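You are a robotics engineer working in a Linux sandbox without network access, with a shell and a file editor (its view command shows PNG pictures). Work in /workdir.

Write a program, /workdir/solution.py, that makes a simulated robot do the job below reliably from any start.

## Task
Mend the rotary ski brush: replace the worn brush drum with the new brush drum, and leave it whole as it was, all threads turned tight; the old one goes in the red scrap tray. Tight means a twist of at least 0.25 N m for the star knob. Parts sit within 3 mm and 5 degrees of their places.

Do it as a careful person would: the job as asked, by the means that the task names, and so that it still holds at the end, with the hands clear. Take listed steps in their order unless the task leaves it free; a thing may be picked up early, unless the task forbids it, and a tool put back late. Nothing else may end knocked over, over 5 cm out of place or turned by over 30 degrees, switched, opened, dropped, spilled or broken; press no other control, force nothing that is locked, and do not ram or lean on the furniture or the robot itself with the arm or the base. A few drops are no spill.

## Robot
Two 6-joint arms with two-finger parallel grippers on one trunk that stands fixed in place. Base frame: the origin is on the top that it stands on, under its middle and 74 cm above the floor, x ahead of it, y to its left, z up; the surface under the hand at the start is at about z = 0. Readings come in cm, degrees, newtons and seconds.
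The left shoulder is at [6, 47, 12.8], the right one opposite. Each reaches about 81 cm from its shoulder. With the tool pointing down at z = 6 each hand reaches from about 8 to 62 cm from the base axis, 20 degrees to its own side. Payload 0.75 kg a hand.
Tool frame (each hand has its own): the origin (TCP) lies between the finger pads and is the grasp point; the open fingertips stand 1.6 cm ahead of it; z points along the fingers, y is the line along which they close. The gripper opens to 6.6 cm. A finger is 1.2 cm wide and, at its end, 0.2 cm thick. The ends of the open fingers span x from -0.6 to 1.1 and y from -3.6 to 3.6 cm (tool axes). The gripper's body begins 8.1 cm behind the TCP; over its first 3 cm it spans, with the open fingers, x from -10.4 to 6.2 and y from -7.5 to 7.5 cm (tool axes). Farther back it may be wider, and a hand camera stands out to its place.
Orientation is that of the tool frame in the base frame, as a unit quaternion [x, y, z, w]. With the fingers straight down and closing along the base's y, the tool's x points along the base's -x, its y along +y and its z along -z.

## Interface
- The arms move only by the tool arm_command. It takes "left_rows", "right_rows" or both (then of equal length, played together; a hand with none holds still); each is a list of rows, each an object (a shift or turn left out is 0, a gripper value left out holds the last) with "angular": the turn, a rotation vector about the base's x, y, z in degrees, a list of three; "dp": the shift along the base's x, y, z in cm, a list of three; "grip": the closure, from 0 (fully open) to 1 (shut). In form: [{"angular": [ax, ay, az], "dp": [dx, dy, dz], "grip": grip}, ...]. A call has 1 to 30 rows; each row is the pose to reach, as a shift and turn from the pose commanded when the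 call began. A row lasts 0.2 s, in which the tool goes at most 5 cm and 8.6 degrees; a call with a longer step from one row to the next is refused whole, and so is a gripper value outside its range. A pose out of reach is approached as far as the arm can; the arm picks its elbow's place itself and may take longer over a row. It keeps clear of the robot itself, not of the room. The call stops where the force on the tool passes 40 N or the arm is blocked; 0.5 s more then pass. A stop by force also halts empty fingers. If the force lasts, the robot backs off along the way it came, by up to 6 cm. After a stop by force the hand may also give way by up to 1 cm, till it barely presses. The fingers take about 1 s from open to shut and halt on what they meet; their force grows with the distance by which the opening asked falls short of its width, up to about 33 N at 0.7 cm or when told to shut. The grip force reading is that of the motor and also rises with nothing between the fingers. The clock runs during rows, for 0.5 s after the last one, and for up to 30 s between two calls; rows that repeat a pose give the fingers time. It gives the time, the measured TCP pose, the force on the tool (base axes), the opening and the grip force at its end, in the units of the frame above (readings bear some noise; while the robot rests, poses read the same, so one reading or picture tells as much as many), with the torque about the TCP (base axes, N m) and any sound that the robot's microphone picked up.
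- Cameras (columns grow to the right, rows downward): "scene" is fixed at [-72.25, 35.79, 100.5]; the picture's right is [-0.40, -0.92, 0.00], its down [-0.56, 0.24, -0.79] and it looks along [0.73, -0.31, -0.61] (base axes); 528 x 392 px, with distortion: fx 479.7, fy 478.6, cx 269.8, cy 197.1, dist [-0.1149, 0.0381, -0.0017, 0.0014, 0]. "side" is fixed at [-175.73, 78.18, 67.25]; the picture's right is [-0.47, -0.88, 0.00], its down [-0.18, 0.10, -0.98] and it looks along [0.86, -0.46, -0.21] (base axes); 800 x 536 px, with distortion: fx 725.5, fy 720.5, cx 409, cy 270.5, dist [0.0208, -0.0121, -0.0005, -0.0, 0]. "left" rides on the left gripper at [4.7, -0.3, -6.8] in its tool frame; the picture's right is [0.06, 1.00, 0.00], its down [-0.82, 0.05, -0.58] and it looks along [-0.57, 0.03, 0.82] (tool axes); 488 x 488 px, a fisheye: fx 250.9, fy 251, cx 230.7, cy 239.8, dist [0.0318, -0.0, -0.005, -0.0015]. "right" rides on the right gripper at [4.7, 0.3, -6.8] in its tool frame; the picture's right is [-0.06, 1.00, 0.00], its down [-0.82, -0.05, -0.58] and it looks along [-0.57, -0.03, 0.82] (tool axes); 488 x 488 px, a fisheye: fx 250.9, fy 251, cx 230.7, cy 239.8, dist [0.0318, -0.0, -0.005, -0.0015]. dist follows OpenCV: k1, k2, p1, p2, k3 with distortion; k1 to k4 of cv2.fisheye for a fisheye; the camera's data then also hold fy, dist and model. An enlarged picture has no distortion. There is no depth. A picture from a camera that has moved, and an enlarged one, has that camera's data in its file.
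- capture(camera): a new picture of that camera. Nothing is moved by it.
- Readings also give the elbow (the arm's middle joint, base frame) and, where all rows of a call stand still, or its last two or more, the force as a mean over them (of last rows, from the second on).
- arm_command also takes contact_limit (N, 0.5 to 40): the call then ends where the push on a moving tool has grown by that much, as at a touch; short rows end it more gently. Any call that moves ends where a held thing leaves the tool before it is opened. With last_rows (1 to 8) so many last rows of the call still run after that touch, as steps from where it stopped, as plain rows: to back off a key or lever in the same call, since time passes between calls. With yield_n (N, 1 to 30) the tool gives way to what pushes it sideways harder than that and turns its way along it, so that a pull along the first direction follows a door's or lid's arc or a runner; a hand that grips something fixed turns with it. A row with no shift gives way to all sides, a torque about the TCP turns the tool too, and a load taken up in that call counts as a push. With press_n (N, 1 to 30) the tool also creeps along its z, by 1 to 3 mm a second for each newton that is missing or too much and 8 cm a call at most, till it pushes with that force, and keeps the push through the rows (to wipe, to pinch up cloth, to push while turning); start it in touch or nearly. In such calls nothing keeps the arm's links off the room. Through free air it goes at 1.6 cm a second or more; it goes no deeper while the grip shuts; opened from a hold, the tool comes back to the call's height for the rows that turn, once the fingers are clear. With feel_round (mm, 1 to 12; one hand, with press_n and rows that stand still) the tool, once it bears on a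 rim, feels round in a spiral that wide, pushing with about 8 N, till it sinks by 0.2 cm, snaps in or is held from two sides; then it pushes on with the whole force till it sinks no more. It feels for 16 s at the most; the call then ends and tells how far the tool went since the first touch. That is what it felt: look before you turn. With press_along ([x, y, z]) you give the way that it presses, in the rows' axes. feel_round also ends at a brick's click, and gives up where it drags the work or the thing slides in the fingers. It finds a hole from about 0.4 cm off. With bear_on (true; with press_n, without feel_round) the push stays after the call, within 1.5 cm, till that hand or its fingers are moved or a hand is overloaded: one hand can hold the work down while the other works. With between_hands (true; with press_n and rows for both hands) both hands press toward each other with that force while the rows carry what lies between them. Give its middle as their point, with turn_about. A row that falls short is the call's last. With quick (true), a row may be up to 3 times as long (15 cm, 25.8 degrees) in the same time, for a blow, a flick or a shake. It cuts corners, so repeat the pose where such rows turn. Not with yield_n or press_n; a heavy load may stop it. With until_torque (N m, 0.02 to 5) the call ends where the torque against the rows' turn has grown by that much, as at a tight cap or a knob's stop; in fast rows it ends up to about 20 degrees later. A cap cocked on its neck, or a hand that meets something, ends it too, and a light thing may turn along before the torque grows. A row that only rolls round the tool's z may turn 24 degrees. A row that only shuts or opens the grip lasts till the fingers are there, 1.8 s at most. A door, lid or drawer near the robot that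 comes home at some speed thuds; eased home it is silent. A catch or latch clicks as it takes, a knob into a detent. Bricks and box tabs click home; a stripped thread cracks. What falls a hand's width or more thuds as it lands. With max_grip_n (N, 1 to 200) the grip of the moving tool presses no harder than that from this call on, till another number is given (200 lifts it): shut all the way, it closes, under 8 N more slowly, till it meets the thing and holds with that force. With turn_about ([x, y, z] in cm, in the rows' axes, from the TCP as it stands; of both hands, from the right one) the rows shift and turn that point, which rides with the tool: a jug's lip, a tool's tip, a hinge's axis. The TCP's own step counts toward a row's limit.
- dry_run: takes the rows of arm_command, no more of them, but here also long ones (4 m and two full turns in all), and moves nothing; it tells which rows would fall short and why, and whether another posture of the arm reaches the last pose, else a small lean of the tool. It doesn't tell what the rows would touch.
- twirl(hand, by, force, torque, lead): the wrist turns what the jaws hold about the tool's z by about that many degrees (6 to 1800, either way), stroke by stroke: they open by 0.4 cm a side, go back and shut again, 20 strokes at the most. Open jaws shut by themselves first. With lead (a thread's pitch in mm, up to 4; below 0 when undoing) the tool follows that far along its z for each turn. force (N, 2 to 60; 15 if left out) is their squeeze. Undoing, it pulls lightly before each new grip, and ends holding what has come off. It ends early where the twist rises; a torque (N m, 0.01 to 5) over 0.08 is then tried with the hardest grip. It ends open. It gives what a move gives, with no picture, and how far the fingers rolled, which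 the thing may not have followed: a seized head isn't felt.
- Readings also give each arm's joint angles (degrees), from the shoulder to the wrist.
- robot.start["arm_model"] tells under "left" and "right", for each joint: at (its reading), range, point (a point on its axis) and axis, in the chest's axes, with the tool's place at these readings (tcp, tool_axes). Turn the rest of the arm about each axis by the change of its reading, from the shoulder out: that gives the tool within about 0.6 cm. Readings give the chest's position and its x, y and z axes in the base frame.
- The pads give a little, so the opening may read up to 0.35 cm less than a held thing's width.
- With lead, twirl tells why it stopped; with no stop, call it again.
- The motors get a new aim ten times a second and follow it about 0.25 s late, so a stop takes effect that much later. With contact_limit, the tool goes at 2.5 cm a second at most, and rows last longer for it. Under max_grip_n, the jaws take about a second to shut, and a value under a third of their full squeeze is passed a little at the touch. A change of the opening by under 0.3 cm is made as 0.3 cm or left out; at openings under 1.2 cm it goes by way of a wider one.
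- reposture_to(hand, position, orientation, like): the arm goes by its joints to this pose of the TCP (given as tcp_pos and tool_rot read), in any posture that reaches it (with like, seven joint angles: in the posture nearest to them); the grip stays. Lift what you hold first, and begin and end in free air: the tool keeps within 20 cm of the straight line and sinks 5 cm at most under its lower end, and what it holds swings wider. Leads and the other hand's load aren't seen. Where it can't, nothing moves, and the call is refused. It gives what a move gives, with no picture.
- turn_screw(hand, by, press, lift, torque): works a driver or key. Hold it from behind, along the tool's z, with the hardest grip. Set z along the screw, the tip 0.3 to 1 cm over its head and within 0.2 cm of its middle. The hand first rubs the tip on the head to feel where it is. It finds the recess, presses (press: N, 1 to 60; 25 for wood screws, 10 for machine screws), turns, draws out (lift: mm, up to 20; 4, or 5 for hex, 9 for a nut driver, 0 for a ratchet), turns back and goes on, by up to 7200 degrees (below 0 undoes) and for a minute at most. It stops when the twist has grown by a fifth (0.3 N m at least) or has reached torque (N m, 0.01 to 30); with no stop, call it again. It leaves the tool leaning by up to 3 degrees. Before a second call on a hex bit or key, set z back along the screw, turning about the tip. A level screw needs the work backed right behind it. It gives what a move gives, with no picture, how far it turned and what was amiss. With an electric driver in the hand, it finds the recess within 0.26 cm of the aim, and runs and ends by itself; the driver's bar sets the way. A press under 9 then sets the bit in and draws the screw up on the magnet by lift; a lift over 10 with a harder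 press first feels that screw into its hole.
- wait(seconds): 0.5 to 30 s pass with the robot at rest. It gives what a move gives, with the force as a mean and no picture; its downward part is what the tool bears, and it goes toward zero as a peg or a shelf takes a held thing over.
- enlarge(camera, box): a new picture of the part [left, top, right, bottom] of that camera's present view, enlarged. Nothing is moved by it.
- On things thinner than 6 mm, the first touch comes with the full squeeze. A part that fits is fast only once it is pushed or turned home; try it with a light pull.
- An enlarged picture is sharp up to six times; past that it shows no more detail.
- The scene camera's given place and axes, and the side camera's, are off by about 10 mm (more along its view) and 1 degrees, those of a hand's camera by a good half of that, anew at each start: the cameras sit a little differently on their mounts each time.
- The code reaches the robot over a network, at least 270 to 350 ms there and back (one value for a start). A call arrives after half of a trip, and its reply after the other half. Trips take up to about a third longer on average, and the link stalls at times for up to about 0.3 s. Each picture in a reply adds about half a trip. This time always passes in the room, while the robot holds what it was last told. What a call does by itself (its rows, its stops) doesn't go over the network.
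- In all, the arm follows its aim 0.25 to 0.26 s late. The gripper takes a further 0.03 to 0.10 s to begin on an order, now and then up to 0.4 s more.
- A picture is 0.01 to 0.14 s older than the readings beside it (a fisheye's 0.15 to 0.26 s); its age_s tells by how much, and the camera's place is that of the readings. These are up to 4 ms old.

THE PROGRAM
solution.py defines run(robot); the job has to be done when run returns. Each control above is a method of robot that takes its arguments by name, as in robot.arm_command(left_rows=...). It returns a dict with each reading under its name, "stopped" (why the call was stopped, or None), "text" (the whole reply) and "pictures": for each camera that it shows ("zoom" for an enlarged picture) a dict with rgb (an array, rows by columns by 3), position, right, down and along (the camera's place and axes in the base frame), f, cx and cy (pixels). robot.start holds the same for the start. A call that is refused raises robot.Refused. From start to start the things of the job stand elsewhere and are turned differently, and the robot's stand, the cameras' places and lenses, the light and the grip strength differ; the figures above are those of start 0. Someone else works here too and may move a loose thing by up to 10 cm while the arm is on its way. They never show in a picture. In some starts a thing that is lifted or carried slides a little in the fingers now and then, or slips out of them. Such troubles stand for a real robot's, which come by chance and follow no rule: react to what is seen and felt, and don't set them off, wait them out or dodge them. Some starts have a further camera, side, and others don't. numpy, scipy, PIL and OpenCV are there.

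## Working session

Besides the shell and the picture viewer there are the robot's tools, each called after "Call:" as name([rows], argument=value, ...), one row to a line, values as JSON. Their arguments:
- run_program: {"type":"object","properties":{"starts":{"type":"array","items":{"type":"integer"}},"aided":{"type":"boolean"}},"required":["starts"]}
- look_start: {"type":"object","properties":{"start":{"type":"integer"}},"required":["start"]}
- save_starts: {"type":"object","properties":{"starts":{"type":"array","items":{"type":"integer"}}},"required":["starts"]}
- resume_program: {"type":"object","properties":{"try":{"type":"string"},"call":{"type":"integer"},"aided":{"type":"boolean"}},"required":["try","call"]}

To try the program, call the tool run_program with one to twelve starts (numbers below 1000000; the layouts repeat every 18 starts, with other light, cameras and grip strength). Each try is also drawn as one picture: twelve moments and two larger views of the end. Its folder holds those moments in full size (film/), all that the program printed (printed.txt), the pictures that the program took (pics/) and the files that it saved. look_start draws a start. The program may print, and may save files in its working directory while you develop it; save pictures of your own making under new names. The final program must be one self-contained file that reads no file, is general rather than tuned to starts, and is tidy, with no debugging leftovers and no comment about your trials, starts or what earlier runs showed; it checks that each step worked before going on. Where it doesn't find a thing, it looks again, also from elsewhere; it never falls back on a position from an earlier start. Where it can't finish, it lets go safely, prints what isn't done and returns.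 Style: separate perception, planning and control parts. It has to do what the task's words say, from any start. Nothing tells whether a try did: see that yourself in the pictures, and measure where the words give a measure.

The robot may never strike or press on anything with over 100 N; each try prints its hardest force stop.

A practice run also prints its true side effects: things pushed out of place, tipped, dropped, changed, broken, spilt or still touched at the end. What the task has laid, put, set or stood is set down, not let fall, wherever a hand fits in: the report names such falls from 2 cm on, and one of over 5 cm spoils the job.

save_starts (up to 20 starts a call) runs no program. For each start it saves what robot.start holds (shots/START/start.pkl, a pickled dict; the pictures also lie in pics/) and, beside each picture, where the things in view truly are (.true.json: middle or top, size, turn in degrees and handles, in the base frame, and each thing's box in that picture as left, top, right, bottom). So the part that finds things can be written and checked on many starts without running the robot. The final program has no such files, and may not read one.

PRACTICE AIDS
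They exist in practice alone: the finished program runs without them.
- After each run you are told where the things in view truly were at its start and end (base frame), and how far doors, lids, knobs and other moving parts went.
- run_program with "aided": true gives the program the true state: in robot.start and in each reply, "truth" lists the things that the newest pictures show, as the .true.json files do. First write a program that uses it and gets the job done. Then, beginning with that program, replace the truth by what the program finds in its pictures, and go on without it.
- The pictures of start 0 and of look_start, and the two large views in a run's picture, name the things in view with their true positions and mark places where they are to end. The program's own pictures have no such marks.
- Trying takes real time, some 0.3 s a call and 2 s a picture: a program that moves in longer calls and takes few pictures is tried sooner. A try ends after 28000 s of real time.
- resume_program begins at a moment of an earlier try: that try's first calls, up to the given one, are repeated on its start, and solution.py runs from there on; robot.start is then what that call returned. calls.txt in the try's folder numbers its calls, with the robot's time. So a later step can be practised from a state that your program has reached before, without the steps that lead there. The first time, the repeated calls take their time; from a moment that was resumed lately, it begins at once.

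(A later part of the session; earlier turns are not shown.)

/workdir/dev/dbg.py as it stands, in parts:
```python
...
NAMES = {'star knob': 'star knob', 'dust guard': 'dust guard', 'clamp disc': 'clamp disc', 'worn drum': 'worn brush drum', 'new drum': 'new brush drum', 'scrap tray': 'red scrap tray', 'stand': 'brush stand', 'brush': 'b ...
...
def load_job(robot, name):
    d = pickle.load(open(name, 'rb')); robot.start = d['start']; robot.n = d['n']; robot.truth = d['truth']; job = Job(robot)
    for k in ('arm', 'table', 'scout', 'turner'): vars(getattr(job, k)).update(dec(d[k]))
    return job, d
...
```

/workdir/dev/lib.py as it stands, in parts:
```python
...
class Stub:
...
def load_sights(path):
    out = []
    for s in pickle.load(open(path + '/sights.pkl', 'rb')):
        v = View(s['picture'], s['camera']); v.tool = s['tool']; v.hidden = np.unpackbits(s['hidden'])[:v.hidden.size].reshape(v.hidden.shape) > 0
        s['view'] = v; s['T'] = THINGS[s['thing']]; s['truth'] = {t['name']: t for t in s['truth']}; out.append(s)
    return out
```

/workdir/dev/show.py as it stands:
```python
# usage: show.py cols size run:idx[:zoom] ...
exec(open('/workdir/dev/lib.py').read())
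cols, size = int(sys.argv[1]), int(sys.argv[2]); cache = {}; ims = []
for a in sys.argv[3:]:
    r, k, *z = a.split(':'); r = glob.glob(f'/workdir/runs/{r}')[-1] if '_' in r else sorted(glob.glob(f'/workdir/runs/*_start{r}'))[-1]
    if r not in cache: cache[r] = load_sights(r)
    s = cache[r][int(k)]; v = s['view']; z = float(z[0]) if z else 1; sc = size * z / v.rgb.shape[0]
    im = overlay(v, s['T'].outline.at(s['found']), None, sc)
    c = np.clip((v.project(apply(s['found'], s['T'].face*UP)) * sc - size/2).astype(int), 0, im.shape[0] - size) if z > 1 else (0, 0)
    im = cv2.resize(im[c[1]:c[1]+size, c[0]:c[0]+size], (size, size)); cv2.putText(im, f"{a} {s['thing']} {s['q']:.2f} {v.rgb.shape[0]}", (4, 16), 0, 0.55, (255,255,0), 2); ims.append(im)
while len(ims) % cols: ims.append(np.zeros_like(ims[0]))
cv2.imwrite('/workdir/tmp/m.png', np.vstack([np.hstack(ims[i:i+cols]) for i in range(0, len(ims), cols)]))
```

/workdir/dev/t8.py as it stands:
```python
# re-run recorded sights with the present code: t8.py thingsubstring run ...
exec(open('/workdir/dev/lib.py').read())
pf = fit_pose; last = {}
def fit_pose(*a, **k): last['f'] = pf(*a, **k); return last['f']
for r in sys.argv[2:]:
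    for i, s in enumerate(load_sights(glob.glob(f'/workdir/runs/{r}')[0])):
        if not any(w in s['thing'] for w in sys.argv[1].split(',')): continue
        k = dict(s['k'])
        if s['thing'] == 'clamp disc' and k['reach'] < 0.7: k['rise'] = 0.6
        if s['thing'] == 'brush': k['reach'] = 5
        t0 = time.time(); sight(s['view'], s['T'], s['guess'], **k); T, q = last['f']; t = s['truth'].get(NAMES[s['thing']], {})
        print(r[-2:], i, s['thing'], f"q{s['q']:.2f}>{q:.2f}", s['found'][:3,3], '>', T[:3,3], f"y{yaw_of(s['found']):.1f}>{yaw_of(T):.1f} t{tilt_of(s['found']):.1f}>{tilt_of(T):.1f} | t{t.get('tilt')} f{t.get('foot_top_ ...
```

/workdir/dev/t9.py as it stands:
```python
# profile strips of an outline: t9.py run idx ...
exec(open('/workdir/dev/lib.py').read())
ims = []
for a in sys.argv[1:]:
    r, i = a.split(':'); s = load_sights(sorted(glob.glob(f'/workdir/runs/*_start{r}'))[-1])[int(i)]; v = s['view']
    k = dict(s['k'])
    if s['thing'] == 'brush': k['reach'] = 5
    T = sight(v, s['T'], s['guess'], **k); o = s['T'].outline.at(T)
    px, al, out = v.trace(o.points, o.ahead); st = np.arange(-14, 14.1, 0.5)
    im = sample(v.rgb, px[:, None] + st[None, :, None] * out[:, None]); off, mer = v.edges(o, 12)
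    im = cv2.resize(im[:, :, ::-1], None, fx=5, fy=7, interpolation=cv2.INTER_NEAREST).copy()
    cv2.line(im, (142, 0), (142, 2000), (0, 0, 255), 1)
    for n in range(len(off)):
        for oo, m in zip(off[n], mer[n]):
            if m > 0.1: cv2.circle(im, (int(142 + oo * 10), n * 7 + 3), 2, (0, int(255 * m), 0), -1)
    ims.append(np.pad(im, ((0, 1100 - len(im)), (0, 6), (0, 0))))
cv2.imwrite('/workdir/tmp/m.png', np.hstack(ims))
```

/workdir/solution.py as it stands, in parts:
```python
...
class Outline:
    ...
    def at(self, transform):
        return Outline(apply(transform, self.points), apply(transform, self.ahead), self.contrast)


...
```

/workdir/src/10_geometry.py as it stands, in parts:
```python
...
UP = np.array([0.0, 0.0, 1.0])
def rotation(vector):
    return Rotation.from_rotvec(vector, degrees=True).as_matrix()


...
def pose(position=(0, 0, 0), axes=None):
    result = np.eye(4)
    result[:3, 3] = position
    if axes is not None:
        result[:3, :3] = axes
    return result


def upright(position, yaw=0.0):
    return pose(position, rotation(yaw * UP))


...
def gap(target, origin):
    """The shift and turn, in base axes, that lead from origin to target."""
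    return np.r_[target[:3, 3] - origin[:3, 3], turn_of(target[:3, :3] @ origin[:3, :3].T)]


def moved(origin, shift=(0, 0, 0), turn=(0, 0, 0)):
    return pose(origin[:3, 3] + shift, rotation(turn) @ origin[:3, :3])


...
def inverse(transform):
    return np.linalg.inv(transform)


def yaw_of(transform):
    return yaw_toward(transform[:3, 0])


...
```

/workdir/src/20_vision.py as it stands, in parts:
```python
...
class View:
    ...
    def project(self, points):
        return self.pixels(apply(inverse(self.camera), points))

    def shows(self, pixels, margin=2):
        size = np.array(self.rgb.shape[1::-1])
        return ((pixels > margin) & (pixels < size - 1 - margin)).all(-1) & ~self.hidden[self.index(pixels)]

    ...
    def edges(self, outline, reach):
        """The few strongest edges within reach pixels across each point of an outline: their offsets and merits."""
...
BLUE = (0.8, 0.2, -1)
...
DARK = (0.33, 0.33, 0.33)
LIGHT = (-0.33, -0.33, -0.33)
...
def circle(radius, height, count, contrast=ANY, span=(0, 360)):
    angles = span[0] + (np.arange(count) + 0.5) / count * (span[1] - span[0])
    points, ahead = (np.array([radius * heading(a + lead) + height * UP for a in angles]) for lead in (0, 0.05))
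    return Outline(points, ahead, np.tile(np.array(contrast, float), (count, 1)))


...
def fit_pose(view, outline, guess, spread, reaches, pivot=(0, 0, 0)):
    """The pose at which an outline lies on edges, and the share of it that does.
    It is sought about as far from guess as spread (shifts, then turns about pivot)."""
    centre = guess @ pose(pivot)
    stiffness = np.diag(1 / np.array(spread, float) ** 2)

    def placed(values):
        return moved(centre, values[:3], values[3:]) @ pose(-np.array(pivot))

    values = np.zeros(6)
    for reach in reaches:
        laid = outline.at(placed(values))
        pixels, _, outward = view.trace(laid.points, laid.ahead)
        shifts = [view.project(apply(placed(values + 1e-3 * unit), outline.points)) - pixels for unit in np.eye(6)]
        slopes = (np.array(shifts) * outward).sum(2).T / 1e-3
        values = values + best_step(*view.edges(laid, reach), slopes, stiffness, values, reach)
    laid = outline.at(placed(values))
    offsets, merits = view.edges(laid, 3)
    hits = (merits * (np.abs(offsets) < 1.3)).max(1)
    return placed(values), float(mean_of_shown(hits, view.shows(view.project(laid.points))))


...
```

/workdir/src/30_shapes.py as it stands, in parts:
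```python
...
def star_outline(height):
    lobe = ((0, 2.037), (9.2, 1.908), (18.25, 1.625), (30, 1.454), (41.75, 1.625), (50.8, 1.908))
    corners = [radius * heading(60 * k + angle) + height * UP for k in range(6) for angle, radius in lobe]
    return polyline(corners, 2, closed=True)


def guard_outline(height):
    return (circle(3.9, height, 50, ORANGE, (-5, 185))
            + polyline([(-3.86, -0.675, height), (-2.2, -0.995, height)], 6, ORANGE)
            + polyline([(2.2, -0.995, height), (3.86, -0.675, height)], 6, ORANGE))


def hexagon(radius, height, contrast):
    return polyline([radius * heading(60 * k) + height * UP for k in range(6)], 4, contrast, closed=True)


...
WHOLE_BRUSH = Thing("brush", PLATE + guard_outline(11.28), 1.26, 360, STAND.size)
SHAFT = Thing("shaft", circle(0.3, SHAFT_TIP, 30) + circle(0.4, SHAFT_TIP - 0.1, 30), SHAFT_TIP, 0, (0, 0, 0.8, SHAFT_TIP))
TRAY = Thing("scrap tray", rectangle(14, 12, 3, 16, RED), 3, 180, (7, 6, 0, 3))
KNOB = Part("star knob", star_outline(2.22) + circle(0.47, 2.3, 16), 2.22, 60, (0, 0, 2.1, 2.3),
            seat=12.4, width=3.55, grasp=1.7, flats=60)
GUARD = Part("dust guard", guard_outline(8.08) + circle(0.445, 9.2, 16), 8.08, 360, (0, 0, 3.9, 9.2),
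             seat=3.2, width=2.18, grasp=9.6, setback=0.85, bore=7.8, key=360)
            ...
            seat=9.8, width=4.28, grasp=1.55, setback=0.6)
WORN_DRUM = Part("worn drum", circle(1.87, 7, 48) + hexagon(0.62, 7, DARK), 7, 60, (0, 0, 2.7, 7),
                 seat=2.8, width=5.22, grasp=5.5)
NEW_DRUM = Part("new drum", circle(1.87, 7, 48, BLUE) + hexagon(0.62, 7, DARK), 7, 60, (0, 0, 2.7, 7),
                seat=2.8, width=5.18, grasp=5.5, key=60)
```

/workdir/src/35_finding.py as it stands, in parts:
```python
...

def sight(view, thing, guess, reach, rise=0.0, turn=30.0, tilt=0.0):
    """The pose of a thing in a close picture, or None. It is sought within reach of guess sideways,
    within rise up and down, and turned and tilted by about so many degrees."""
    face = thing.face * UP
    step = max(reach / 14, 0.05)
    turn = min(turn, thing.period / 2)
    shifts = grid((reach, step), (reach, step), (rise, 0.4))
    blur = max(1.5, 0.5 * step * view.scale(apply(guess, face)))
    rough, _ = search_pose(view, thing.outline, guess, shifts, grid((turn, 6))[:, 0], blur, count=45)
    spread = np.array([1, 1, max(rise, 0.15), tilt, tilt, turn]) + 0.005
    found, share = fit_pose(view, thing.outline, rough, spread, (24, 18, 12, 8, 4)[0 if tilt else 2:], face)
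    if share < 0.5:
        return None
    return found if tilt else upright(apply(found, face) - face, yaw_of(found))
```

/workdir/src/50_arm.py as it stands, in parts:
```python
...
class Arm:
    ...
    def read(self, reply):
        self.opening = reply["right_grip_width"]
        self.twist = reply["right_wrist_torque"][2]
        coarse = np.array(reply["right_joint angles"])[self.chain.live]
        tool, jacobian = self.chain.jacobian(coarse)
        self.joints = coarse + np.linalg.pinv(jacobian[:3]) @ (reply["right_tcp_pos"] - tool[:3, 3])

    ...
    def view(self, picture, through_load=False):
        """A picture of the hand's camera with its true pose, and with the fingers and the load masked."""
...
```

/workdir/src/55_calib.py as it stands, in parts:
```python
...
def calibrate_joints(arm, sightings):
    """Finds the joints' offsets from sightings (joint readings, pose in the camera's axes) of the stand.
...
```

```bash
cd /workdir; cat > dev/t10.py <<'EOF'
# recalibrate offline and check on other sights
exec(open('/workdir/dev/lib.py').read())
pf = fit_pose; last = {}
def fit_pose(*a, **k): last['f'] = pf(*a, **k); return last['f']
ls = least_squares
def least_squares(*a, **k): last['ls'] = ls(*a, **k); return last['ls']
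for r in sys.argv[1:]:
    path = glob.glob(f'/workdir/runs/{r}')[0]; job, d = load_job(Stub(), path + '/state1.pkl'); arm = job.arm; S = load_sights(path)
    print(r, 'old', arm.joint_offsets, gap(arm.flange, np.eye(4)), 'mount', gap(arm.mount, arm.stated_mount))
    sg = []; arm.joint_offsets = np.zeros(6); arm.flange = np.eye(4)
    for s in S:
        if s['thing'] != 'brush': break
        v = s['view']; T = sight(v, WHOLE_BRUSH, s['guess'], reach=5, rise=1.2, turn=6, tilt=5)
        sg.append((arm.view(s['picture']).joints, inverse(v.camera) @ T))
    stand = calibrate_joints(arm, sg); print('new', arm.joint_offsets, gap(arm.flange, np.eye(4)), stand[:3,3], yaw_of(stand))
    print(last['ls'].fun[:6*len(sg)].reshape(-1, 6) * np.repeat([0.05, 0.2], 3))
    seenp = []
    for i, s in enumerate(S):
        if s['thing'] not in ('stand', 'star knob', 'scrap tray') : continue
        v = arm.view(s['picture']); v.hidden = s['view'].hidden
        if any(np.abs(v.joints - j).max() < 2 and n == s['thing'] for n, j in seenp): continue
        seenp.append((s['thing'], v.joints)); k = dict(s['k']); k['rise'] = 0.8
        g = v.camera @ inverse(s['view'].camera) @ s['found']
        T = sight(v, s['T'], upright(g[:3,3], yaw_of(g)), **k); t = s['truth'][NAMES[s['thing']]]
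        if T is not None: print(i, s['thing'], v.joints.round(), f"q{last['f'][1]:.2f}", T[:3,3], round(yaw_of(T), 1), '|', t['centre'][:2], t['foot_top_z'][0], t['yaw'])
EOF
python3 dev/t10.py 027_start36 027_start39 027_start41
```

```text
027_start36 old [ 0.    0.31  0.3  -3.1  -0.38  0.64] [ 0.04 -0.01  0.01 -0.11 -0.56  0.04] mount [-0.7   0.99  1.29 -0.16 -0.12  0.11]
new [ 0.    0.52  0.05 -3.22 -0.17  0.62] [ 0.04 -0.01  0.   -0.37 -0.46  0.04] [  4.13 -16.52   0.02] -45.79868506252541
[[ 0.05 -0.03  0.01 -0.04  0.2  -0.01]
 [-0.03 -0.02 -0.02 -0.04  0.03  0.01]
 [-0.03  0.04 -0.01  0.11 -0.09  0.02]
 [ 0.01  0.01  0.03 -0.01  0.02 -0.02]]
4 stand [ 67. -15. 102.  46.  94.  89.] q0.98 [  4.12 -16.49   0.08] -45.9 | [3.5, -16.3] 0.0 -45.0
5 star knob [ 67. -15. 102.  46.  94.  89.] q0.90 [  4.2  -16.45  12.89] -46.0 | [3.5, -16.3] 12.4 -45.0
6 star knob [ 70. -19. 137.  54.  53.  85.] q0.84 [  4.2  -16.54  12.33] 14.8 | [3.5, -16.3] 12.4 16.0
10 star knob [ 70. -20. 136.  52.  55.  88.] q0.80 [  4.2  -16.57  13.02] 14.6 | [3.5, -16.3] 13.1 136.0
11 star knob [-13.  15. 118.  42.  73.  43.] q0.93 [ 37.17 -41.8    2.81] -77.6 | [37.2, -40.9] 3.1 -77.0
12 star knob [-16.  13. 121.  47.  75.  33.] q0.81 [ 37.25 -41.89  -0.44] -75.7 | [37.3, -41.0] 0.0 -75.0
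13 stand [ 67. -12. 121.  47.  78.  73.] q0.89 [  4.12 -16.53   0.02] -45.8 | [3.5, -16.3] 0.0 -45.0
26 scrap tray [-14.  -7. 112.  41.  94.  61.] q0.98 [ 31.28 -27.43  -0.99] -4.1 | [31.1, -26.8] 0.0 177.0
29 scrap tray [ 13.  -3. 112.  43.  87.  63.] q0.97 [ 31.32 -27.59  -0.38] -3.8 | [31.1, -26.8] 0.0 177.0
33 stand [ 41.  -6. 111.  39.  97.  58.] q0.88 [  4.13 -16.59   0.13] -45.9 | [3.5, -16.3] 0.0 -45.0
027_start39 old [ 0.   -0.48 -0.06  2.1   1.63  1.27] [ 0.03 -0.04  0.01 -0.26  0.04  0.08] mount [ 0.45 -0.07 -0.79 -0.25 -0.    0.17]
new [ 0.   -0.17 -0.27  2.09  1.83  1.36] [ 0.03 -0.03  0.01 -0.41  0.25  0.08] [  2.7  -16.1    0.11] -44.494532919693995
[[-0.01  0.02  0.03 -0.02 -0.01  0.04]
 [ 0.02 -0.03 -0.01 -0.04  0.   -0.04]
 [ 0.06 -0.03  0.02 -0.03  0.11  0.01]
 [-0.02  0.01 -0.    0.01 -0.04 -0.01]
 [-0.03  0.02 -0.01 -0.   -0.07  0.02]
 [-0.    0.   -0.02 -0.02 -0.02 -0.03]]
6 stand [ 71. -15. 102.  40.  90.  91.] q0.96 [  2.68 -16.1    0.12] -44.4 | [3.5, -16.3] 0.0 -45.0
7 star knob [ 71. -15. 102.  40.  90.  91.] q0.93 [  2.71 -16.08  12.95] -44.5 | [3.5, -16.3] 12.4 -45.0
8 star knob [ 74. -18. 137.  48.  49.  88.] q0.84 [  2.76 -16.13  12.51] 15.3 | [3.5, -16.3] 12.4 15.0
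12 star knob [ 74. -19. 137.  46.  50.  90.] q0.74 [  2.8  -16.14  13.1 ] 16.0 | [3.5, -16.3] 13.1 136.0
13 star knob [ -6.  17. 117.  36.  71.  43.] q0.93 [ 37.23 -38.12   3.09] -69.9 | [37.7, -38.6] 2.9 -70.0
14 star knob [ -7.  15. 117.  39.  74.  39.] q0.89 [ 37.06 -37.89   0.28] -69.1 | [37.6, -38.3] 0.0 -70.0
15 stand [ 71. -11. 121.  41.  74.  76.] q0.87 [  2.71 -16.09   0.11] -44.5 | [3.5, -16.3] 0.0 -45.0
28 scrap tray [ -2.  -6. 112.  33.  97.  54.] q0.97 [ 23.48 -23.6   -0.85] 66.4 | [24.4, -24.6] 0.0 66.0
31 scrap tray [ 27.  -5. 115.  36.  88.  58.] q0.99 [ 23.73 -24.2   -0.03] 66.1 | [24.4, -24.6] 0.0 66.0
35 stand [ 44.  -6. 112.  35.  94.  59.] q0.93 [  2.08 -15.84  -0.59] -44.5 | [3.5, -16.3] 0.0 -45.0
027_start41 old [ 0.   -1.45  1.78 -3.28 -0.45 -2.88] [ 0.04  0.01  0.02  0.28  0.19 -0.15] mount [-0.1   0.06 -0.07 -0.07 -0.04  0.03]
new [ 0.    0.1   0.1  -3.83  0.44 -3.53] [ 0.03 -0.03 -0.01 -0.14  0.18 -0.17] [ 11.08 -16.71   0.06] -46.34904186208617
[[-0.    0.03 -0.02 -0.08 -0.01  0.04]
 [ 0.02 -0.06 -0.01  0.03  0.17 -0.04]
 [-0.02  0.02 -0.01 -0.06  0.    0.01]
 [ 0.05 -0.01  0.04  0.08  0.05  0.04]
 [-0.02  0.01  0.03  0.06  0.02 -0.05]
 [-0.01 -0.01 -0.02  0.02 -0.08  0.04]
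 [-0.02  0.02 -0.   -0.01 -0.06 -0.04]]
7 stand [ 59.  -1.  87.  42. 113.  71.] q0.90 [ 11.04 -16.67   0.07] -46.2 | [10.6, -16.3] 0.0 -45.0
8 star knob [ 59.  -1.  87.  42. 113.  71.] q0.83 [ 11.11 -16.65  12.47] -46.2 | [10.6, -16.3] 12.4 -45.0
9 star knob [ 55.  -8. 127.  49.  69.  73.] q0.79 [ 11.13 -16.7   12.48] 24.8 | [10.6, -16.3] 12.4 -34.0
14 star knob [ -6.  17. 115.  42.  73.  47.] q0.71 [ 37.7  -38.03   2.73] -67.9 | [37.7, -37.2] 2.6 173.0
15 star knob [ -5.  14. 115.  41.  74.  50.] q0.85 [ 37.39 -38.01   0.18] -68.5 | [37.3, -37.1] 0.0 173.0
16 stand [ 59.   2. 106.  38.  96.  58.] q0.84 [ 11.07 -16.68   0.08] -46.4 | [10.6, -16.3] 0.0 -45.0
34 scrap tray [ 5.  9. 93. 41. 97. 66.] q0.89 [ 32.69 -18.68  -0.53] 18.2 | [32.5, -18.4] 0.0 20.0
35 scrap tray [ 7. 11. 90. 41. 97. 68.] q0.88 [ 32.68 -18.72  -0.51] 18.2 | [32.5, -18.4] 0.0 20.0
38 scrap tray [29. 14. 90. 42. 93. 67.] q0.84 [ 32.86 -19.33  -0.51] 18.3 | [32.5, -18.4] 0.0 20.0
42 stand [ 25. -11. 116.  41.  94.  64.] q0.92 [ 11.05 -16.48   0.32] -46.3 | [10.6, -16.3] 0.0 -45.0
51 stand [ 59.   4. 104.  39.  96.  59.] q0.89 [ 11.08 -16.69   0.05] -46.3 | [10.6, -16.3] 0.0 -45.0
```

```bash
cd /workdir; python3 dev/t9.py 36:5 39:7 36:6 39:12 36:11 41:14; cp tmp/m.png tmp/m1.png;  python3 dev/show.py 4 420 36:5:2.5 39:7:2.5 36:6 39:12 36:11 41:14 36:34 39:36 36:27 41:36 36:16 41:19
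```

```text
(no output)
```

View /workdir/tmp/m.png

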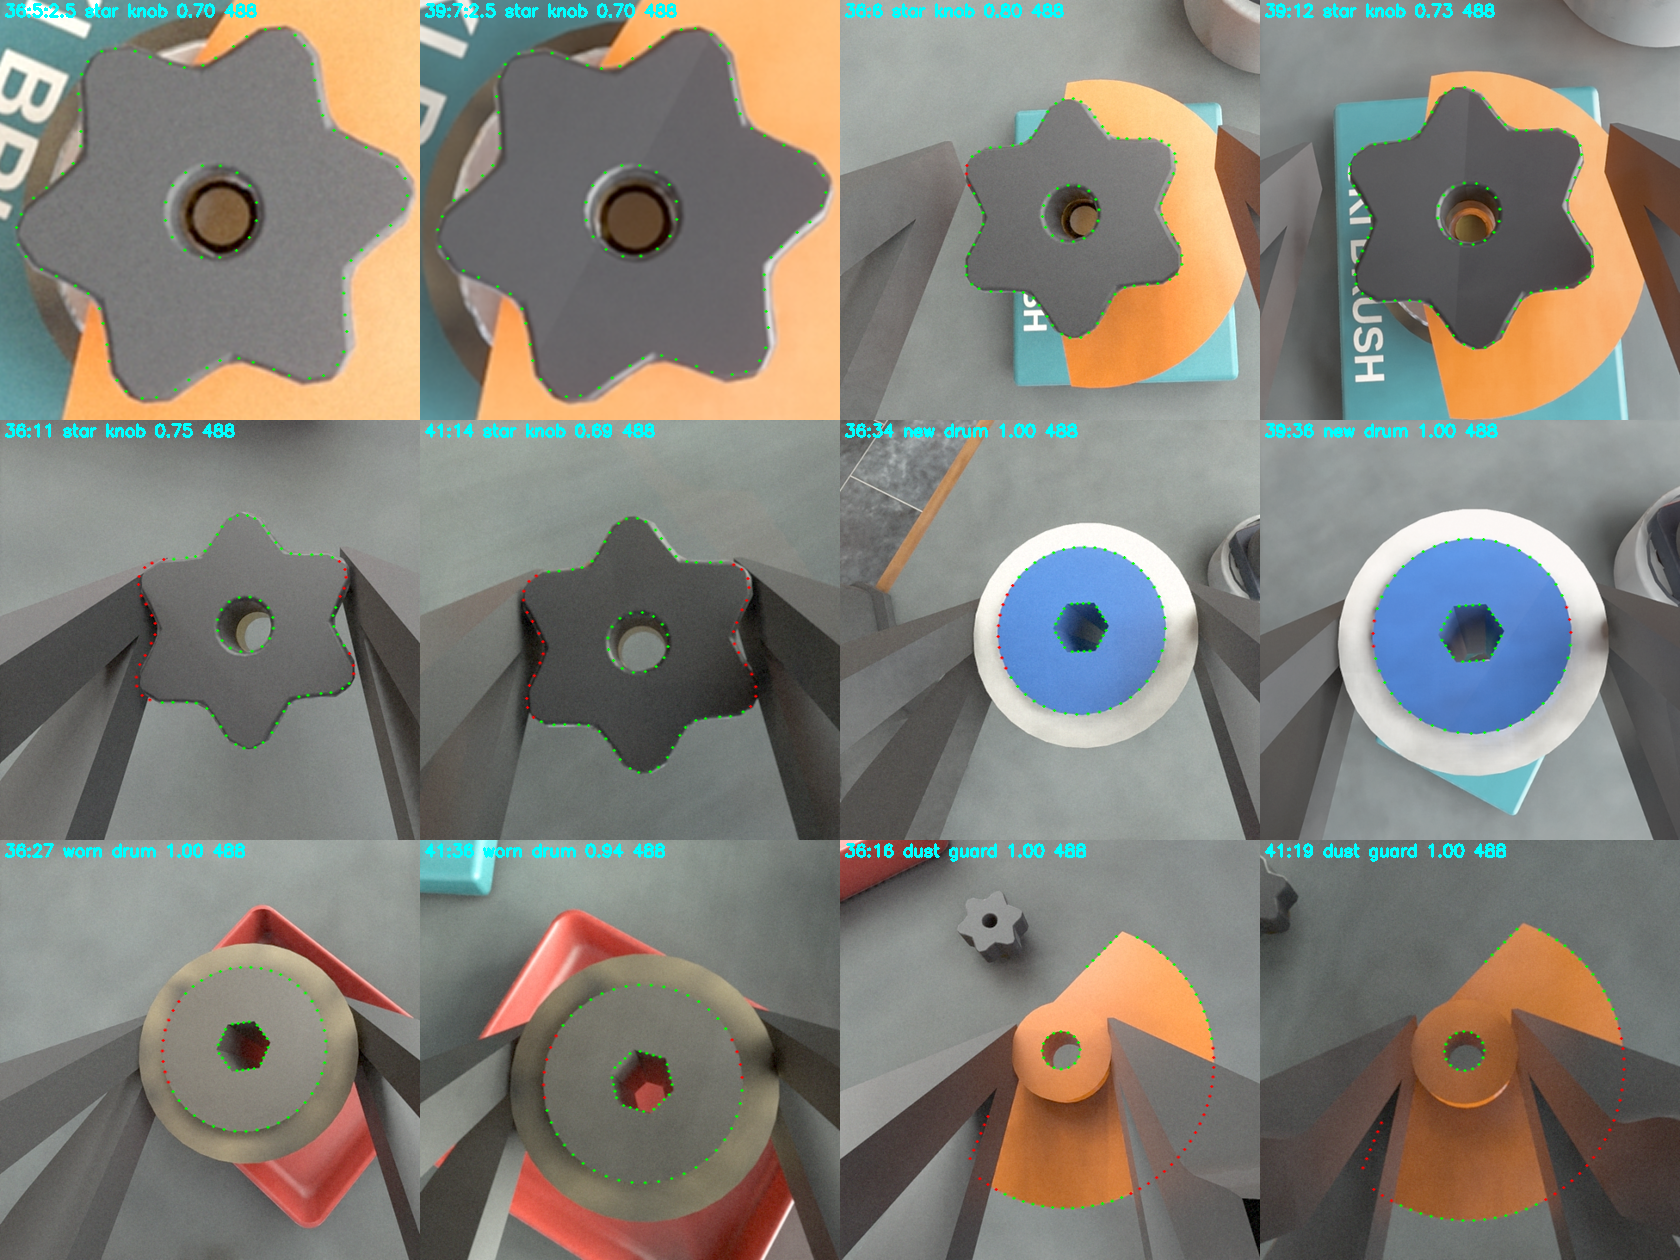

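```bash
cd /workdir; cat > dev/t11.py <<'EOF'
exec(open('/workdir/dev/lib.py').read())
from scipy.signal import find_peaks
from scipy.ndimage import gaussian_filter1d
def peaks(v, T, o, reach_cm):
    ol = o.at(T); sc = np.linalg.norm(v.project(ol.ahead) - v.project(ol.points), axis=1) / np.linalg.norm(ol.ahead - ol.points, axis=1)
    off, mer = v.edges(ol, int(reach_cm * sc.mean())); off = off / sc[:, None]
    h, e = np.histogram(off, np.arange(-reach_cm, reach_cm, 0.005), weights=mer); h = gaussian_filter1d(h, 2) * 5 / v.shows(v.project(ol.points)).sum()
    return [(round(e[i] + .0025, 3), round(h[i], 2)) for i in find_peaks(h, height=0.13)[0]]
for r in ('36', '39', '41'):
    S = load_sights(glob.glob(f'/workdir/runs/027_start{r}')[0])
    for i, s in enumerate(S[:48]):
        v = s['view']; T = s['found']; h = v.camera[2, 3] - T[2, 3]
        if s['thing'] == 'star knob': print(r, i, 'knob', f'{h:.1f} dz {T[2,3] - s["truth"]["star knob"]["foot_top_z"][0]:.2f}', peaks(v, T, star_outline(2.22), 0.2), peaks(v, T, circle(0.47, 2.3, 40), 0.15))
        if 'drum' in s['thing']: print(r, i, s['thing'], f'{h-7:.1f}', peaks(v, T, circle(2.5, 7, 60), 0.3))
        if 'guard' in s['thing']: print(r, i, s['thing'], f'{h-9.2:.1f}', peaks(v, T, circle(1.1, 9.2, 60), 0.2))
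EOF
python3 dev/t11.py | sed 's/np.float64//g' | sort -k3,4 -s
```

```text
36 15 dust guard 13.1 [((0.078), (0.37)), ((0.098), (0.39))]
36 16 dust guard 7.3 [((0.078), (0.6)), ((0.143), (0.2)), ((0.163), (0.21))]
36 17 dust guard 11.7 [((0.093), (0.56)), ((0.138), (0.13)), ((0.178), (0.21))]
39 17 dust guard 15.3 [((0.083), (0.58))]
39 18 dust guard 9.6 [((0.088), (0.61)), ((0.123), (0.15)), ((0.178), (0.24))]
39 19 dust guard 13.8 [((0.083), (0.59)), ((0.148), (0.22))]
41 18 dust guard 14.1 [((0.083), (0.67)), ((0.163), (0.15))]
41 19 dust guard 8.7 [((0.083), (0.59)), ((0.163), (0.24))]
41 20 dust guard 13.0 [((0.068), (0.34)), ((0.098), (0.29)), ((0.178), (0.24))]
41 14 knob 10.0 dz 0.42 [((-0.152), (0.17)), ((-0.092), (0.16)), ((-0.052), (0.28)), ((0.003), (0.74)), ((0.048), (0.36))] [((-0.107), (0.27)), ((-0.027), (0.64)), ((0.033), (0.65))]
39 12 knob 10.6 dz 0.09 [((-0.047), (0.56)), ((0.003), (0.73))] [((-0.127), (0.29)), ((-0.077), (0.33)), ((-0.032), (0.66)), ((0.018), (0.73))]
39 9 knob 10.7 dz 0.07 [((-0.052), (0.52)), ((0.003), (0.72))] [((-0.122), (0.38)), ((-0.037), (0.62)), ((0.018), (0.74))]
39 13 knob 10.7 dz 0.27 [((-0.057), (0.35)), ((0.003), (0.72)), ((0.033), (0.47))] [((-0.092), (0.35)), ((-0.042), (0.54)), ((-0.002), (0.68)), ((0.043), (0.52))]
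39 8 knob 10.9 dz -0.00 [((-0.047), (0.28)), ((-0.002), (0.61)), ((0.053), (0.37))] [((-0.127), (0.23)), ((-0.052), (0.53)), ((0.003), (0.57)), ((0.048), (0.32))]
39 10 knob 10.9 dz 0.04 [((-0.052), (0.3)), ((-0.002), (0.6)), ((0.053), (0.4))] [((-0.102), (0.18)), ((-0.052), (0.54)), ((-0.002), (0.65)), ((0.048), (0.29))]
39 11 knob 10.9 dz -0.02 [((-0.047), (0.29)), ((-0.002), (0.6)), ((0.053), (0.39))] [((-0.137), (0.27)), ((-0.092), (0.19)), ((-0.047), (0.55)), ((0.003), (0.58)), ((0.043), (0.3))]
36 12 knob 13.1 dz -0.21 [((-0.057), (0.69)), ((-0.002), (0.66)), ((0.038), (0.25))] [((-0.112), (0.34)), ((-0.052), (0.67)), ((0.013), (0.5)), ((0.048), (0.28))]
41 15 knob 14.5 dz 0.28 [((-0.047), (0.27)), ((0.003), (0.58)), ((0.053), (0.33))] [((-0.132), (0.2)), ((-0.092), (0.29)), ((-0.052), (0.33)), ((0.038), (0.64))]
39 14 knob 14.9 dz 0.30 [((-0.072), (0.22)), ((-0.042), (0.28)), ((0.003), (0.7)), ((0.043), (0.28))] [((-0.132), (0.16)), ((-0.087), (0.39)), ((-0.057), (0.37)), ((0.003), (0.56))]
36 5 knob 24.4 dz -0.02 [((-0.062), (0.28)), ((-0.007), (0.52)), ((0.038), (0.25)), ((0.068), (0.22))] [((-0.077), (0.41)), ((-0.002), (0.47)), ((0.073), (0.24))]
41 8 knob 25.7 dz 0.16 [((-0.072), (0.19)), ((-0.002), (0.39)), ((0.073), (0.2))] [((-0.082), (0.39)), ((0.003), (0.36)), ((0.068), (0.23))]
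39 7 knob 26.5 dz 0.08 [((-0.062), (0.24)), ((-0.002), (0.47)), ((0.063), (0.24))] [((-0.072), (0.37)), ((-0.002), (0.43)), ((0.063), (0.25))]
36 7 knob 8.5 dz -0.05 [((-0.052), (0.53)), ((0.003), (0.69))] [((-0.102), (0.28)), ((-0.042), (0.46)), ((0.023), (0.64))]
36 8 knob 8.5 dz 0.01 [((-0.057), (0.4)), ((0.003), (0.66))] [((-0.102), (0.27)), ((-0.042), (0.49)), ((0.023), (0.63))]
36 9 knob 8.5 dz -0.02 [((-0.047), (0.38)), ((0.003), (0.65))] [((-0.097), (0.33)), ((-0.047), (0.52)), ((-0.012), (0.35)), ((0.023), (0.6))]
36 6 knob 8.6 dz -0.03 [((-0.042), (0.34)), ((0.003), (0.66))] [((-0.102), (0.26)), ((-0.032), (0.49)), ((0.018), (0.48))]
36 11 knob 8.6 dz -0.30 [((-0.042), (0.39)), ((-0.002), (0.62)), ((0.043), (0.29))] [((-0.112), (0.28)), ((-0.062), (0.33)), ((-0.002), (0.71)), ((0.068), (0.28))]
36 10 knob 8.7 dz -0.05 [((-0.052), (0.5)), ((0.003), (0.67))] [((-0.117), (0.22)), ((-0.082), (0.21)), ((-0.037), (0.5)), ((0.023), (0.58))]
41 13 knob 9.8 dz 0.02 [((-0.052), (0.45)), ((0.003), (0.73))] [((-0.137), (0.37)), ((-0.087), (0.3)), ((-0.032), (0.6)), ((0.028), (0.59))]
41 9 knob 9.9 dz 0.08 [((-0.052), (0.37)), ((0.003), (0.72))] [((-0.132), (0.37)), ((-0.087), (0.43)), ((-0.032), (0.58)), ((0.023), (0.6))]
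41 10 knob 9.9 dz 0.04 [((-0.052), (0.5)), ((0.003), (0.68))] [((-0.142), (0.39)), ((-0.087), (0.3)), ((-0.042), (0.56)), ((-0.007), (0.36)), ((0.028), (0.56))]
41 11 knob 9.9 dz 0.11 [((-0.057), (0.5)), ((0.003), (0.75))] [((-0.137), (0.34)), ((-0.107), (0.31)), ((-0.037), (0.66)), ((0.023), (0.66))]
41 12 knob 9.9 dz 0.07 [((-0.047), (0.41)), ((-0.002), (0.69))] [((-0.142), (0.34)), ((-0.097), (0.35)), ((-0.032), (0.55)), ((0.023), (0.63))]
36 31 new drum 10.0 [((0.063), (0.31)), ((0.123), (0.3))]
36 32 new drum 9.6 [((0.043), (0.27)), ((0.128), (0.28))]
36 34 new drum 5.3 [((-0.067), (0.17)), ((0.013), (0.15)), ((0.048), (0.17)), ((0.088), (0.18))]
36 37 new drum 15.7 [((0.108), (0.32)), ((0.158), (0.34))]
39 33 new drum 12.2 [((0.043), (0.21)), ((0.168), (0.26))]
39 34 new drum 12.1 [((0.068), (0.25)), ((0.148), (0.29))]
39 36 new drum 7.6 [((-0.002), (0.32)), ((0.118), (0.32))]
39 39 new drum 18.0 [((0.113), (0.34)), ((0.163), (0.34))]
41 40 new drum 11.6 [((0.113), (0.53))]
41 41 new drum 11.3 [((0.078), (0.3)), ((0.143), (0.29))]
41 43 new drum 6.6 [((-0.012), (0.33)), ((0.103), (0.31))]
41 44 new drum 11.2 [((0.068), (0.28)), ((0.143), (0.27))]
41 47 new drum 11.3 [((0.068), (0.26)), ((0.153), (0.29))]
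36 25 worn drum 15.8 [((0.093), (0.26)), ((0.128), (0.41))]
36 27 worn drum 5.4 [((-0.077), (0.22)), ((-0.037), (0.14)), ((0.003), (0.16)), ((0.048), (0.2)), ((0.078), (0.22))]
36 28 worn drum 9.8 [((0.033), (0.28)), ((0.108), (0.32))]
36 30 worn drum 17.8 [((0.098), (0.36)), ((0.133), (0.44))]
39 27 worn drum 17.9 [((0.093), (0.3)), ((0.148), (0.36))]
39 29 worn drum 7.5 [((-0.012), (0.32)), ((0.098), (0.41))]
39 30 worn drum 11.9 [((0.043), (0.23)), ((0.133), (0.29))]
39 32 worn drum 19.4 [((0.098), (0.33)), ((0.143), (0.35))]
41 28 worn drum 16.8 [((0.143), (0.35))]
41 33 worn drum 16.9 [((0.098), (0.22)), ((0.138), (0.38))]
41 36 worn drum 6.6 [((-0.007), (0.29)), ((0.063), (0.4)), ((0.143), (0.13)), ((0.183), (0.14)), ((0.258), (0.16))]
41 37 worn drum 10.9 [((0.063), (0.33)), ((0.113), (0.33))]
41 39 worn drum 18.4 [((0.108), (0.38)), ((0.133), (0.39))]
```

```bash
cd /workdir; python3 - <<'EOF'
p='src/20_vision.py'; s=open(p).read()
s=s.replace('''    It is sought about as far from guess as spread (shifts, then turns about pivot)."""
    centre = guess @ pose(pivot)
''','''    It is sought about as far from guess as spread: three shifts, then the turns about pivot
    round the picture's width, round the level line across that, and round the vertical."""
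    centre = guess @ pose(pivot)
    axes = rotation(yaw_of(view.camera) * UP)
''')
s=s.replace("return moved(centre, values[:3], values[3:]) @ pose(-np.array(pivot))","return moved(centre, values[:3], axes @ values[3:]) @ pose(-np.array(pivot))")
open(p,'w').write(s)
p='src/30_shapes.py'; s=open(p).read()
s=s.replace("circle(0.47, 2.3, 16)","circle(0.49, 2.3, 16)")
s=s.replace("guard_outline(8.08) + circle(0.445, 9.2, 16)","guard_outline(8.08) + circle(1.185, 9.2, 16) + circle(0.445, 9.2, 16)")
s=s.replace('circle(1.87, 7, 48) + hexagon(0.62, 7, DARK), 7, 60, (0, 0, 2.7, 7),','circle(1.87, 7, 40) + circle(2.68, 6.6, 40) + hexagon(0.62, 7, DARK), 7, 60, (0, 0, 2.7, 7),')
s=s.replace('circle(1.87, 7, 48, BLUE) + hexagon(0.62, 7, DARK), 7, 60, (0, 0, 2.7, 7),','circle(1.87, 7, 40, BLUE) + circle(2.7, 6.6, 40, LIGHT) + hexagon(0.62, 7, DARK), 7, 60, (0, 0, 2.7, 7),')
open(p,'w').write(s)
p='src/35_finding.py'; s=open(p).read()
s=s.replace("turn=30.0, tilt=0.0):","turn=30.0, tilt=(0, 0)):")
s=s.replace("np.array([1, 1, max(rise, 0.15), tilt, tilt, turn])","np.array([1, 1, max(rise, 0.15), *tilt, turn])").replace("[0 if tilt else 2:]","[0 if tilt[1] else 2:]").replace("return found if tilt else","return found if any(tilt) else")
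open(p,'w').write(s)
EOF
python3 - <<'EOF'
p='/workdir/dev/t8.py'; s=open(p).read()
s=s.replace("        t0 = time.time(); sight","        if 'tilt' in k and np.isscalar(k['tilt']): k['tilt'] = (5, 5) if s['thing'] == 'brush' else (5 * (s['T'].size[3] > 5), 0)\n        t0 = time.time(); sight")
open(p,'w').write(s)
EOF
sed -i 's/tilt=5)/tilt=(5, 5))/' dev/t10.py
python3 dev/t8.py drum,guard,disc,knob 027_start36 027_start39 | head -90 | cut -c1-150 | sort -k3,4 -s
```

```text
36 20 clamp disc q0.82>0.84 [  4.1  -16.56   9.51] > [  4.09 -16.57   9.43] y-45.8>-45.8 t0.0>0.0 | t0 f9.8 0.1s
36 21 clamp disc q0.71>0.82 [ 46.99 -35.97   2.42] > [ 46.97 -35.97   2.42] y-97.2>-97.2 t1.0>0.3 | t0 f2.9 0.2s
36 22 clamp disc q0.66>0.82 [ 46.95 -35.97  -0.49] > [ 46.88 -35.89  -0.78] y-96.8>-96.8 t0.0>0.0 | t0 f0.0 0.2s
36 38 clamp disc q0.69>0.89 [ 46.96 -35.93  -0.51] > [ 46.88 -35.87  -0.76] y-96.8>-96.8 t0.0>0.0 | t0 f0.0 0.2s
36 40 clamp disc q0.58>0.82 [  3.81 -16.51  15.32] > [  3.77 -16.58  15.21] y-45.3>-45.3 t1.3>0.4 | t0 f15.5 0.1s
36 43 clamp disc q0.72>0.69 [  4.32 -16.34  11.21] > [  4.06 -16.47   9.62] y-45.8>-45.8 t0.0>0.0 | t0 f9.8 0.1s
36 46 clamp disc q0.69>0.75 [  4.28 -16.36  11.19] > [  4.07 -16.48   9.63] y-45.7>-45.7 t0.0>0.0 | t0 f9.8 0.1s
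36 49 clamp disc q0.19>0.24 [ 35.78 -32.79  -1.48] > [ 35.87 -32.12   0.15] y5.0>5.0 t0.0>0.0 | t0 f9.8 0.2s
39 22 clamp disc q0.88>0.84 [  2.7  -16.14   9.77] > [  2.69 -16.13   9.66] y-44.5>-44.5 t0.0>0.0 | t0 f9.8 0.1s
39 23 clamp disc q0.72>0.84 [ 47.03 -30.29   2.92] > [ 46.97 -30.15   2.66] y-98.5>-98.5 t2.7>0.3 | t1 f2.6 0.2s
39 24 clamp disc q0.76>0.79 [ 47.19 -30.02   0.21] > [ 47.15 -29.89  -0.13] y-98.1>-98.1 t0.0>0.0 | t0 f0.0 0.2s
39 40 clamp disc q0.74>0.83 [ 47.18 -30.02   0.12] > [ 47.17 -30.     0.05] y-98.1>-98.1 t0.0>0.0 | t0 f0.0 0.2s
39 42 clamp disc q0.65>0.90 [  2.8  -16.05  15.3 ] > [  2.71 -16.05  15.11] y-44.5>-44.5 t1.7>0.5 | t1 f15.4 0.2s
39 45 clamp disc q0.76>0.86 [  3.   -16.17  11.75] > [  2.73 -16.02   9.73] y-44.5>-44.5 t0.0>0.0 | t0 f9.8 0.1s
39 48 clamp disc q0.76>0.85 [  3.   -16.17  11.77] > [  2.72 -16.03   9.75] y-44.5>-44.5 t0.0>0.0 | t0 f9.8 0.1s
36 15 dust guard q1.00>0.97 [  4.1  -16.57   3.18] > [  4.1  -16.57   3.18] y-45.8>-45.8 t0.0>0.0 | t0 f3.2 0.6s
36 16 dust guard q1.00>0.94 [ 37.14 -53.64   2.85] > [ 37.23 -53.75   2.8 ] y-153.8>-153.7 t1.4>0.6 | t1 f3.2 0.5s
36 17 dust guard q0.89>0.91 [ 36.86 -54.02  -0.33] > [ 36.84 -54.    -0.38] y-153.2>-152.7 t0.0>0.0 | t0 f0.0 1.1s
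39 17 dust guard q0.97>0.95 [  2.71 -16.16   3.33] > [  2.71 -16.16   3.33] y-44.5>-44.4 t0.0>0.0 | t0 f3.2 0.5s
39 18 dust guard q1.00>0.96 [ 37.33 -54.14   3.19] > [ 37.34 -54.13   3.18] y-150.9>-151.1 t0.2>0.3 | t0 f2.9 0.5s
39 19 dust guard q1.00>0.95 [ 37.31 -54.16   0.36] > [ 37.32 -54.15   0.32] y-149.6>-149.6 t0.0>0.0 | t0 f0.0 1.1s
36 31 new drum q1.00>1.00 [13.02 -0.5  -0.07] > [13.02 -0.5  -0.08] y-28.5>-28.5 t0.0>0.0 | t0 f0.0 1.1s
36 32 new drum q1.00>1.00 [13.03 -0.52 -0.08] > [13.03 -0.52 -0.09] y-28.5>-28.5 t0.0>0.0 | t0 f0.0 0.9s
36 34 new drum q1.00>1.00 [  4.26 -16.82  15.28] > [  4.23 -16.78  15.29] y13.7>13.5 t0.3>0.1 | t0 f15.4 0.4s
36 37 new drum q0.89>0.94 [  4.09 -16.52   2.7 ] > [  4.09 -16.52   2.72] y-45.6>-45.6 t0.0>0.0 | t0 f2.8 0.5s
39 33 new drum q0.99>0.99 [ 15.6  -35.97  -0.04] > [ 15.6  -35.97  -0.05] y52.9>52.7 t0.0>0.0 | t0 f0.0 1.2s
39 34 new drum q1.00>1.00 [ 15.61 -35.95  -0.04] > [ 15.61 -35.95  -0.04] y52.5>52.4 t0.0>0.0 | t0 f0.0 1.0s
39 36 new drum q1.00>0.94 [  2.52 -16.59  15.42] > [  2.54 -16.53  15.42] y16.5>16.4 t1.2>1.0 | t1 f15.4 0.4s
39 39 new drum q0.89>0.93 [  2.8  -16.1    2.86] > [  2.8  -16.1    2.86] y-44.9>-45.3 t0.0>0.0 | t0 f2.8 0.5s
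36 5 star knob q0.70>0.93 [  4.08 -16.56  12.38] > [  4.13 -16.5   12.87] y-45.6>-46.0 t0.0>0.0 | t0 f12.4 1.6s
36 6 star knob q0.80>0.87 [  4.18 -16.6   12.37] > [  4.18 -16.61  12.37] y15.1>15.1 t0.0>0.0 | t0 f12.4 0.3s
36 7 star knob q0.77>0.83 [  4.17 -16.6   12.55] > [  4.17 -16.6   12.56] y14.4>14.4 t0.0>0.0 | t0 f12.6 0.3s
36 8 star knob q0.71>0.84 [  4.18 -16.62  12.71] > [  4.18 -16.62  12.71] y15.1>15.1 t0.0>0.0 | t0 f12.7 0.3s
36 9 star knob q0.71>0.83 [  4.16 -16.59  12.88] > [  4.16 -16.59  12.88] y15.3>15.4 t0.0>0.0 | t0 f12.9 0.3s
36 10 star knob q0.80>0.84 [  4.17 -16.64  13.05] > [  4.17 -16.64  13.05] y14.9>14.9 t0.0>0.0 | t0 f13.1 0.3s
36 11 star knob q0.75>0.78 [ 37.   -41.92   2.8 ] > [ 37.18 -41.7    2.66] y-76.2>-77.6 t8.7>0.5 | t0 f3.1 1.3s
36 12 star knob q0.89>0.90 [ 37.2  -41.87  -0.21] > [ 37.2  -41.87  -0.23] y-75.6>-75.5 t0.0>0.0 | t0 f0.0 3.0s
39 7 star knob q0.70>0.95 [  2.67 -16.14  12.48] > [  2.73 -16.13  12.98] y-44.6>-44.5 t0.0>0.0 | t0 f12.4 1.2s
39 8 star knob q0.73>0.90 [  2.72 -16.2   12.4 ] > [  2.76 -16.19  12.54] y15.5>15.3 t0.0>0.0 | t0 f12.4 0.2s
39 9 star knob q0.69>0.88 [  2.72 -16.16  12.67] > [  2.72 -16.16  12.68] y16.3>16.2 t0.0>0.0 | t0 f12.6 0.2s
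39 10 star knob q0.70>0.88 [  2.74 -16.2   12.74] > [  2.78 -16.2   12.86] y15.6>15.5 t0.0>0.0 | t0 f12.7 0.2s
39 11 star knob q0.69>0.88 [  2.72 -16.17  12.88] > [  2.75 -16.17  13.02] y15.2>15.0 t0.0>0.0 | t0 f12.9 0.2s
39 12 star knob q0.73>0.87 [  2.77 -16.22  13.19] > [  2.77 -16.22  13.2 ] y16.3>16.3 t0.0>0.0 | t0 f13.1 0.2s
39 13 star knob q0.88>0.92 [ 37.14 -38.26   3.17] > [ 37.22 -38.11   3.15] y-69.7>-70.0 t4.7>0.3 | t1 f2.9 1.0s
39 14 star knob q0.82>0.89 [ 37.03 -37.91   0.3 ] > [ 37.03 -37.91   0.32] y-69.0>-69.1 t0.0>0.0 | t0 f0.0 2.1s
36 25 worn drum q0.88>0.87 [  4.06 -16.6    2.75] > [  4.06 -16.6    2.74] y-45.8>-46.3 t0.0>0.0 | t0 f2.8 0.6s
36 27 worn drum q1.00>0.96 [ 31.26 -28.17   3.18] > [ 31.26 -28.16   3.18] y-76.0>-75.9 t0.6>0.7 | t1 f3.4 0.5s
36 28 worn drum q0.99>0.94 [ 31.24 -28.11   0.14] > [ 31.24 -28.11   0.13] y-75.9>-75.8 t0.0>0.0 | t0 f0.4 1.1s
36 30 worn drum q1.00>0.97 [ 31.25 -28.16   0.22] > [ 31.24 -28.16   0.2 ] y-76.0>-75.9 t0.0>0.0 | t0 f0.4 0.9s
39 27 worn drum q0.88>0.89 [  2.73 -16.13   2.95] > [  2.73 -16.13   2.95] y-43.7>-43.9 t0.0>0.0 | t0 f2.8 0.6s
39 29 worn drum q1.00>0.98 [ 23.95 -24.39   3.36] > [ 23.89 -24.37   3.34] y-64.4>-64.6 t0.5>0.2 | t0 f3.2 0.4s
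39 30 worn drum q0.99>0.97 [ 23.86 -24.48   0.56] > [ 23.86 -24.48   0.55] y-64.7>-64.5 t0.0>0.0 | t0 f0.4 1.1s
39 32 worn drum q0.99>0.98 [ 23.88 -24.5    0.63] > [ 23.88 -24.5    0.61] y-64.5>-64.5 t0.0>0.0 | t0 f0.4 1.1s
```

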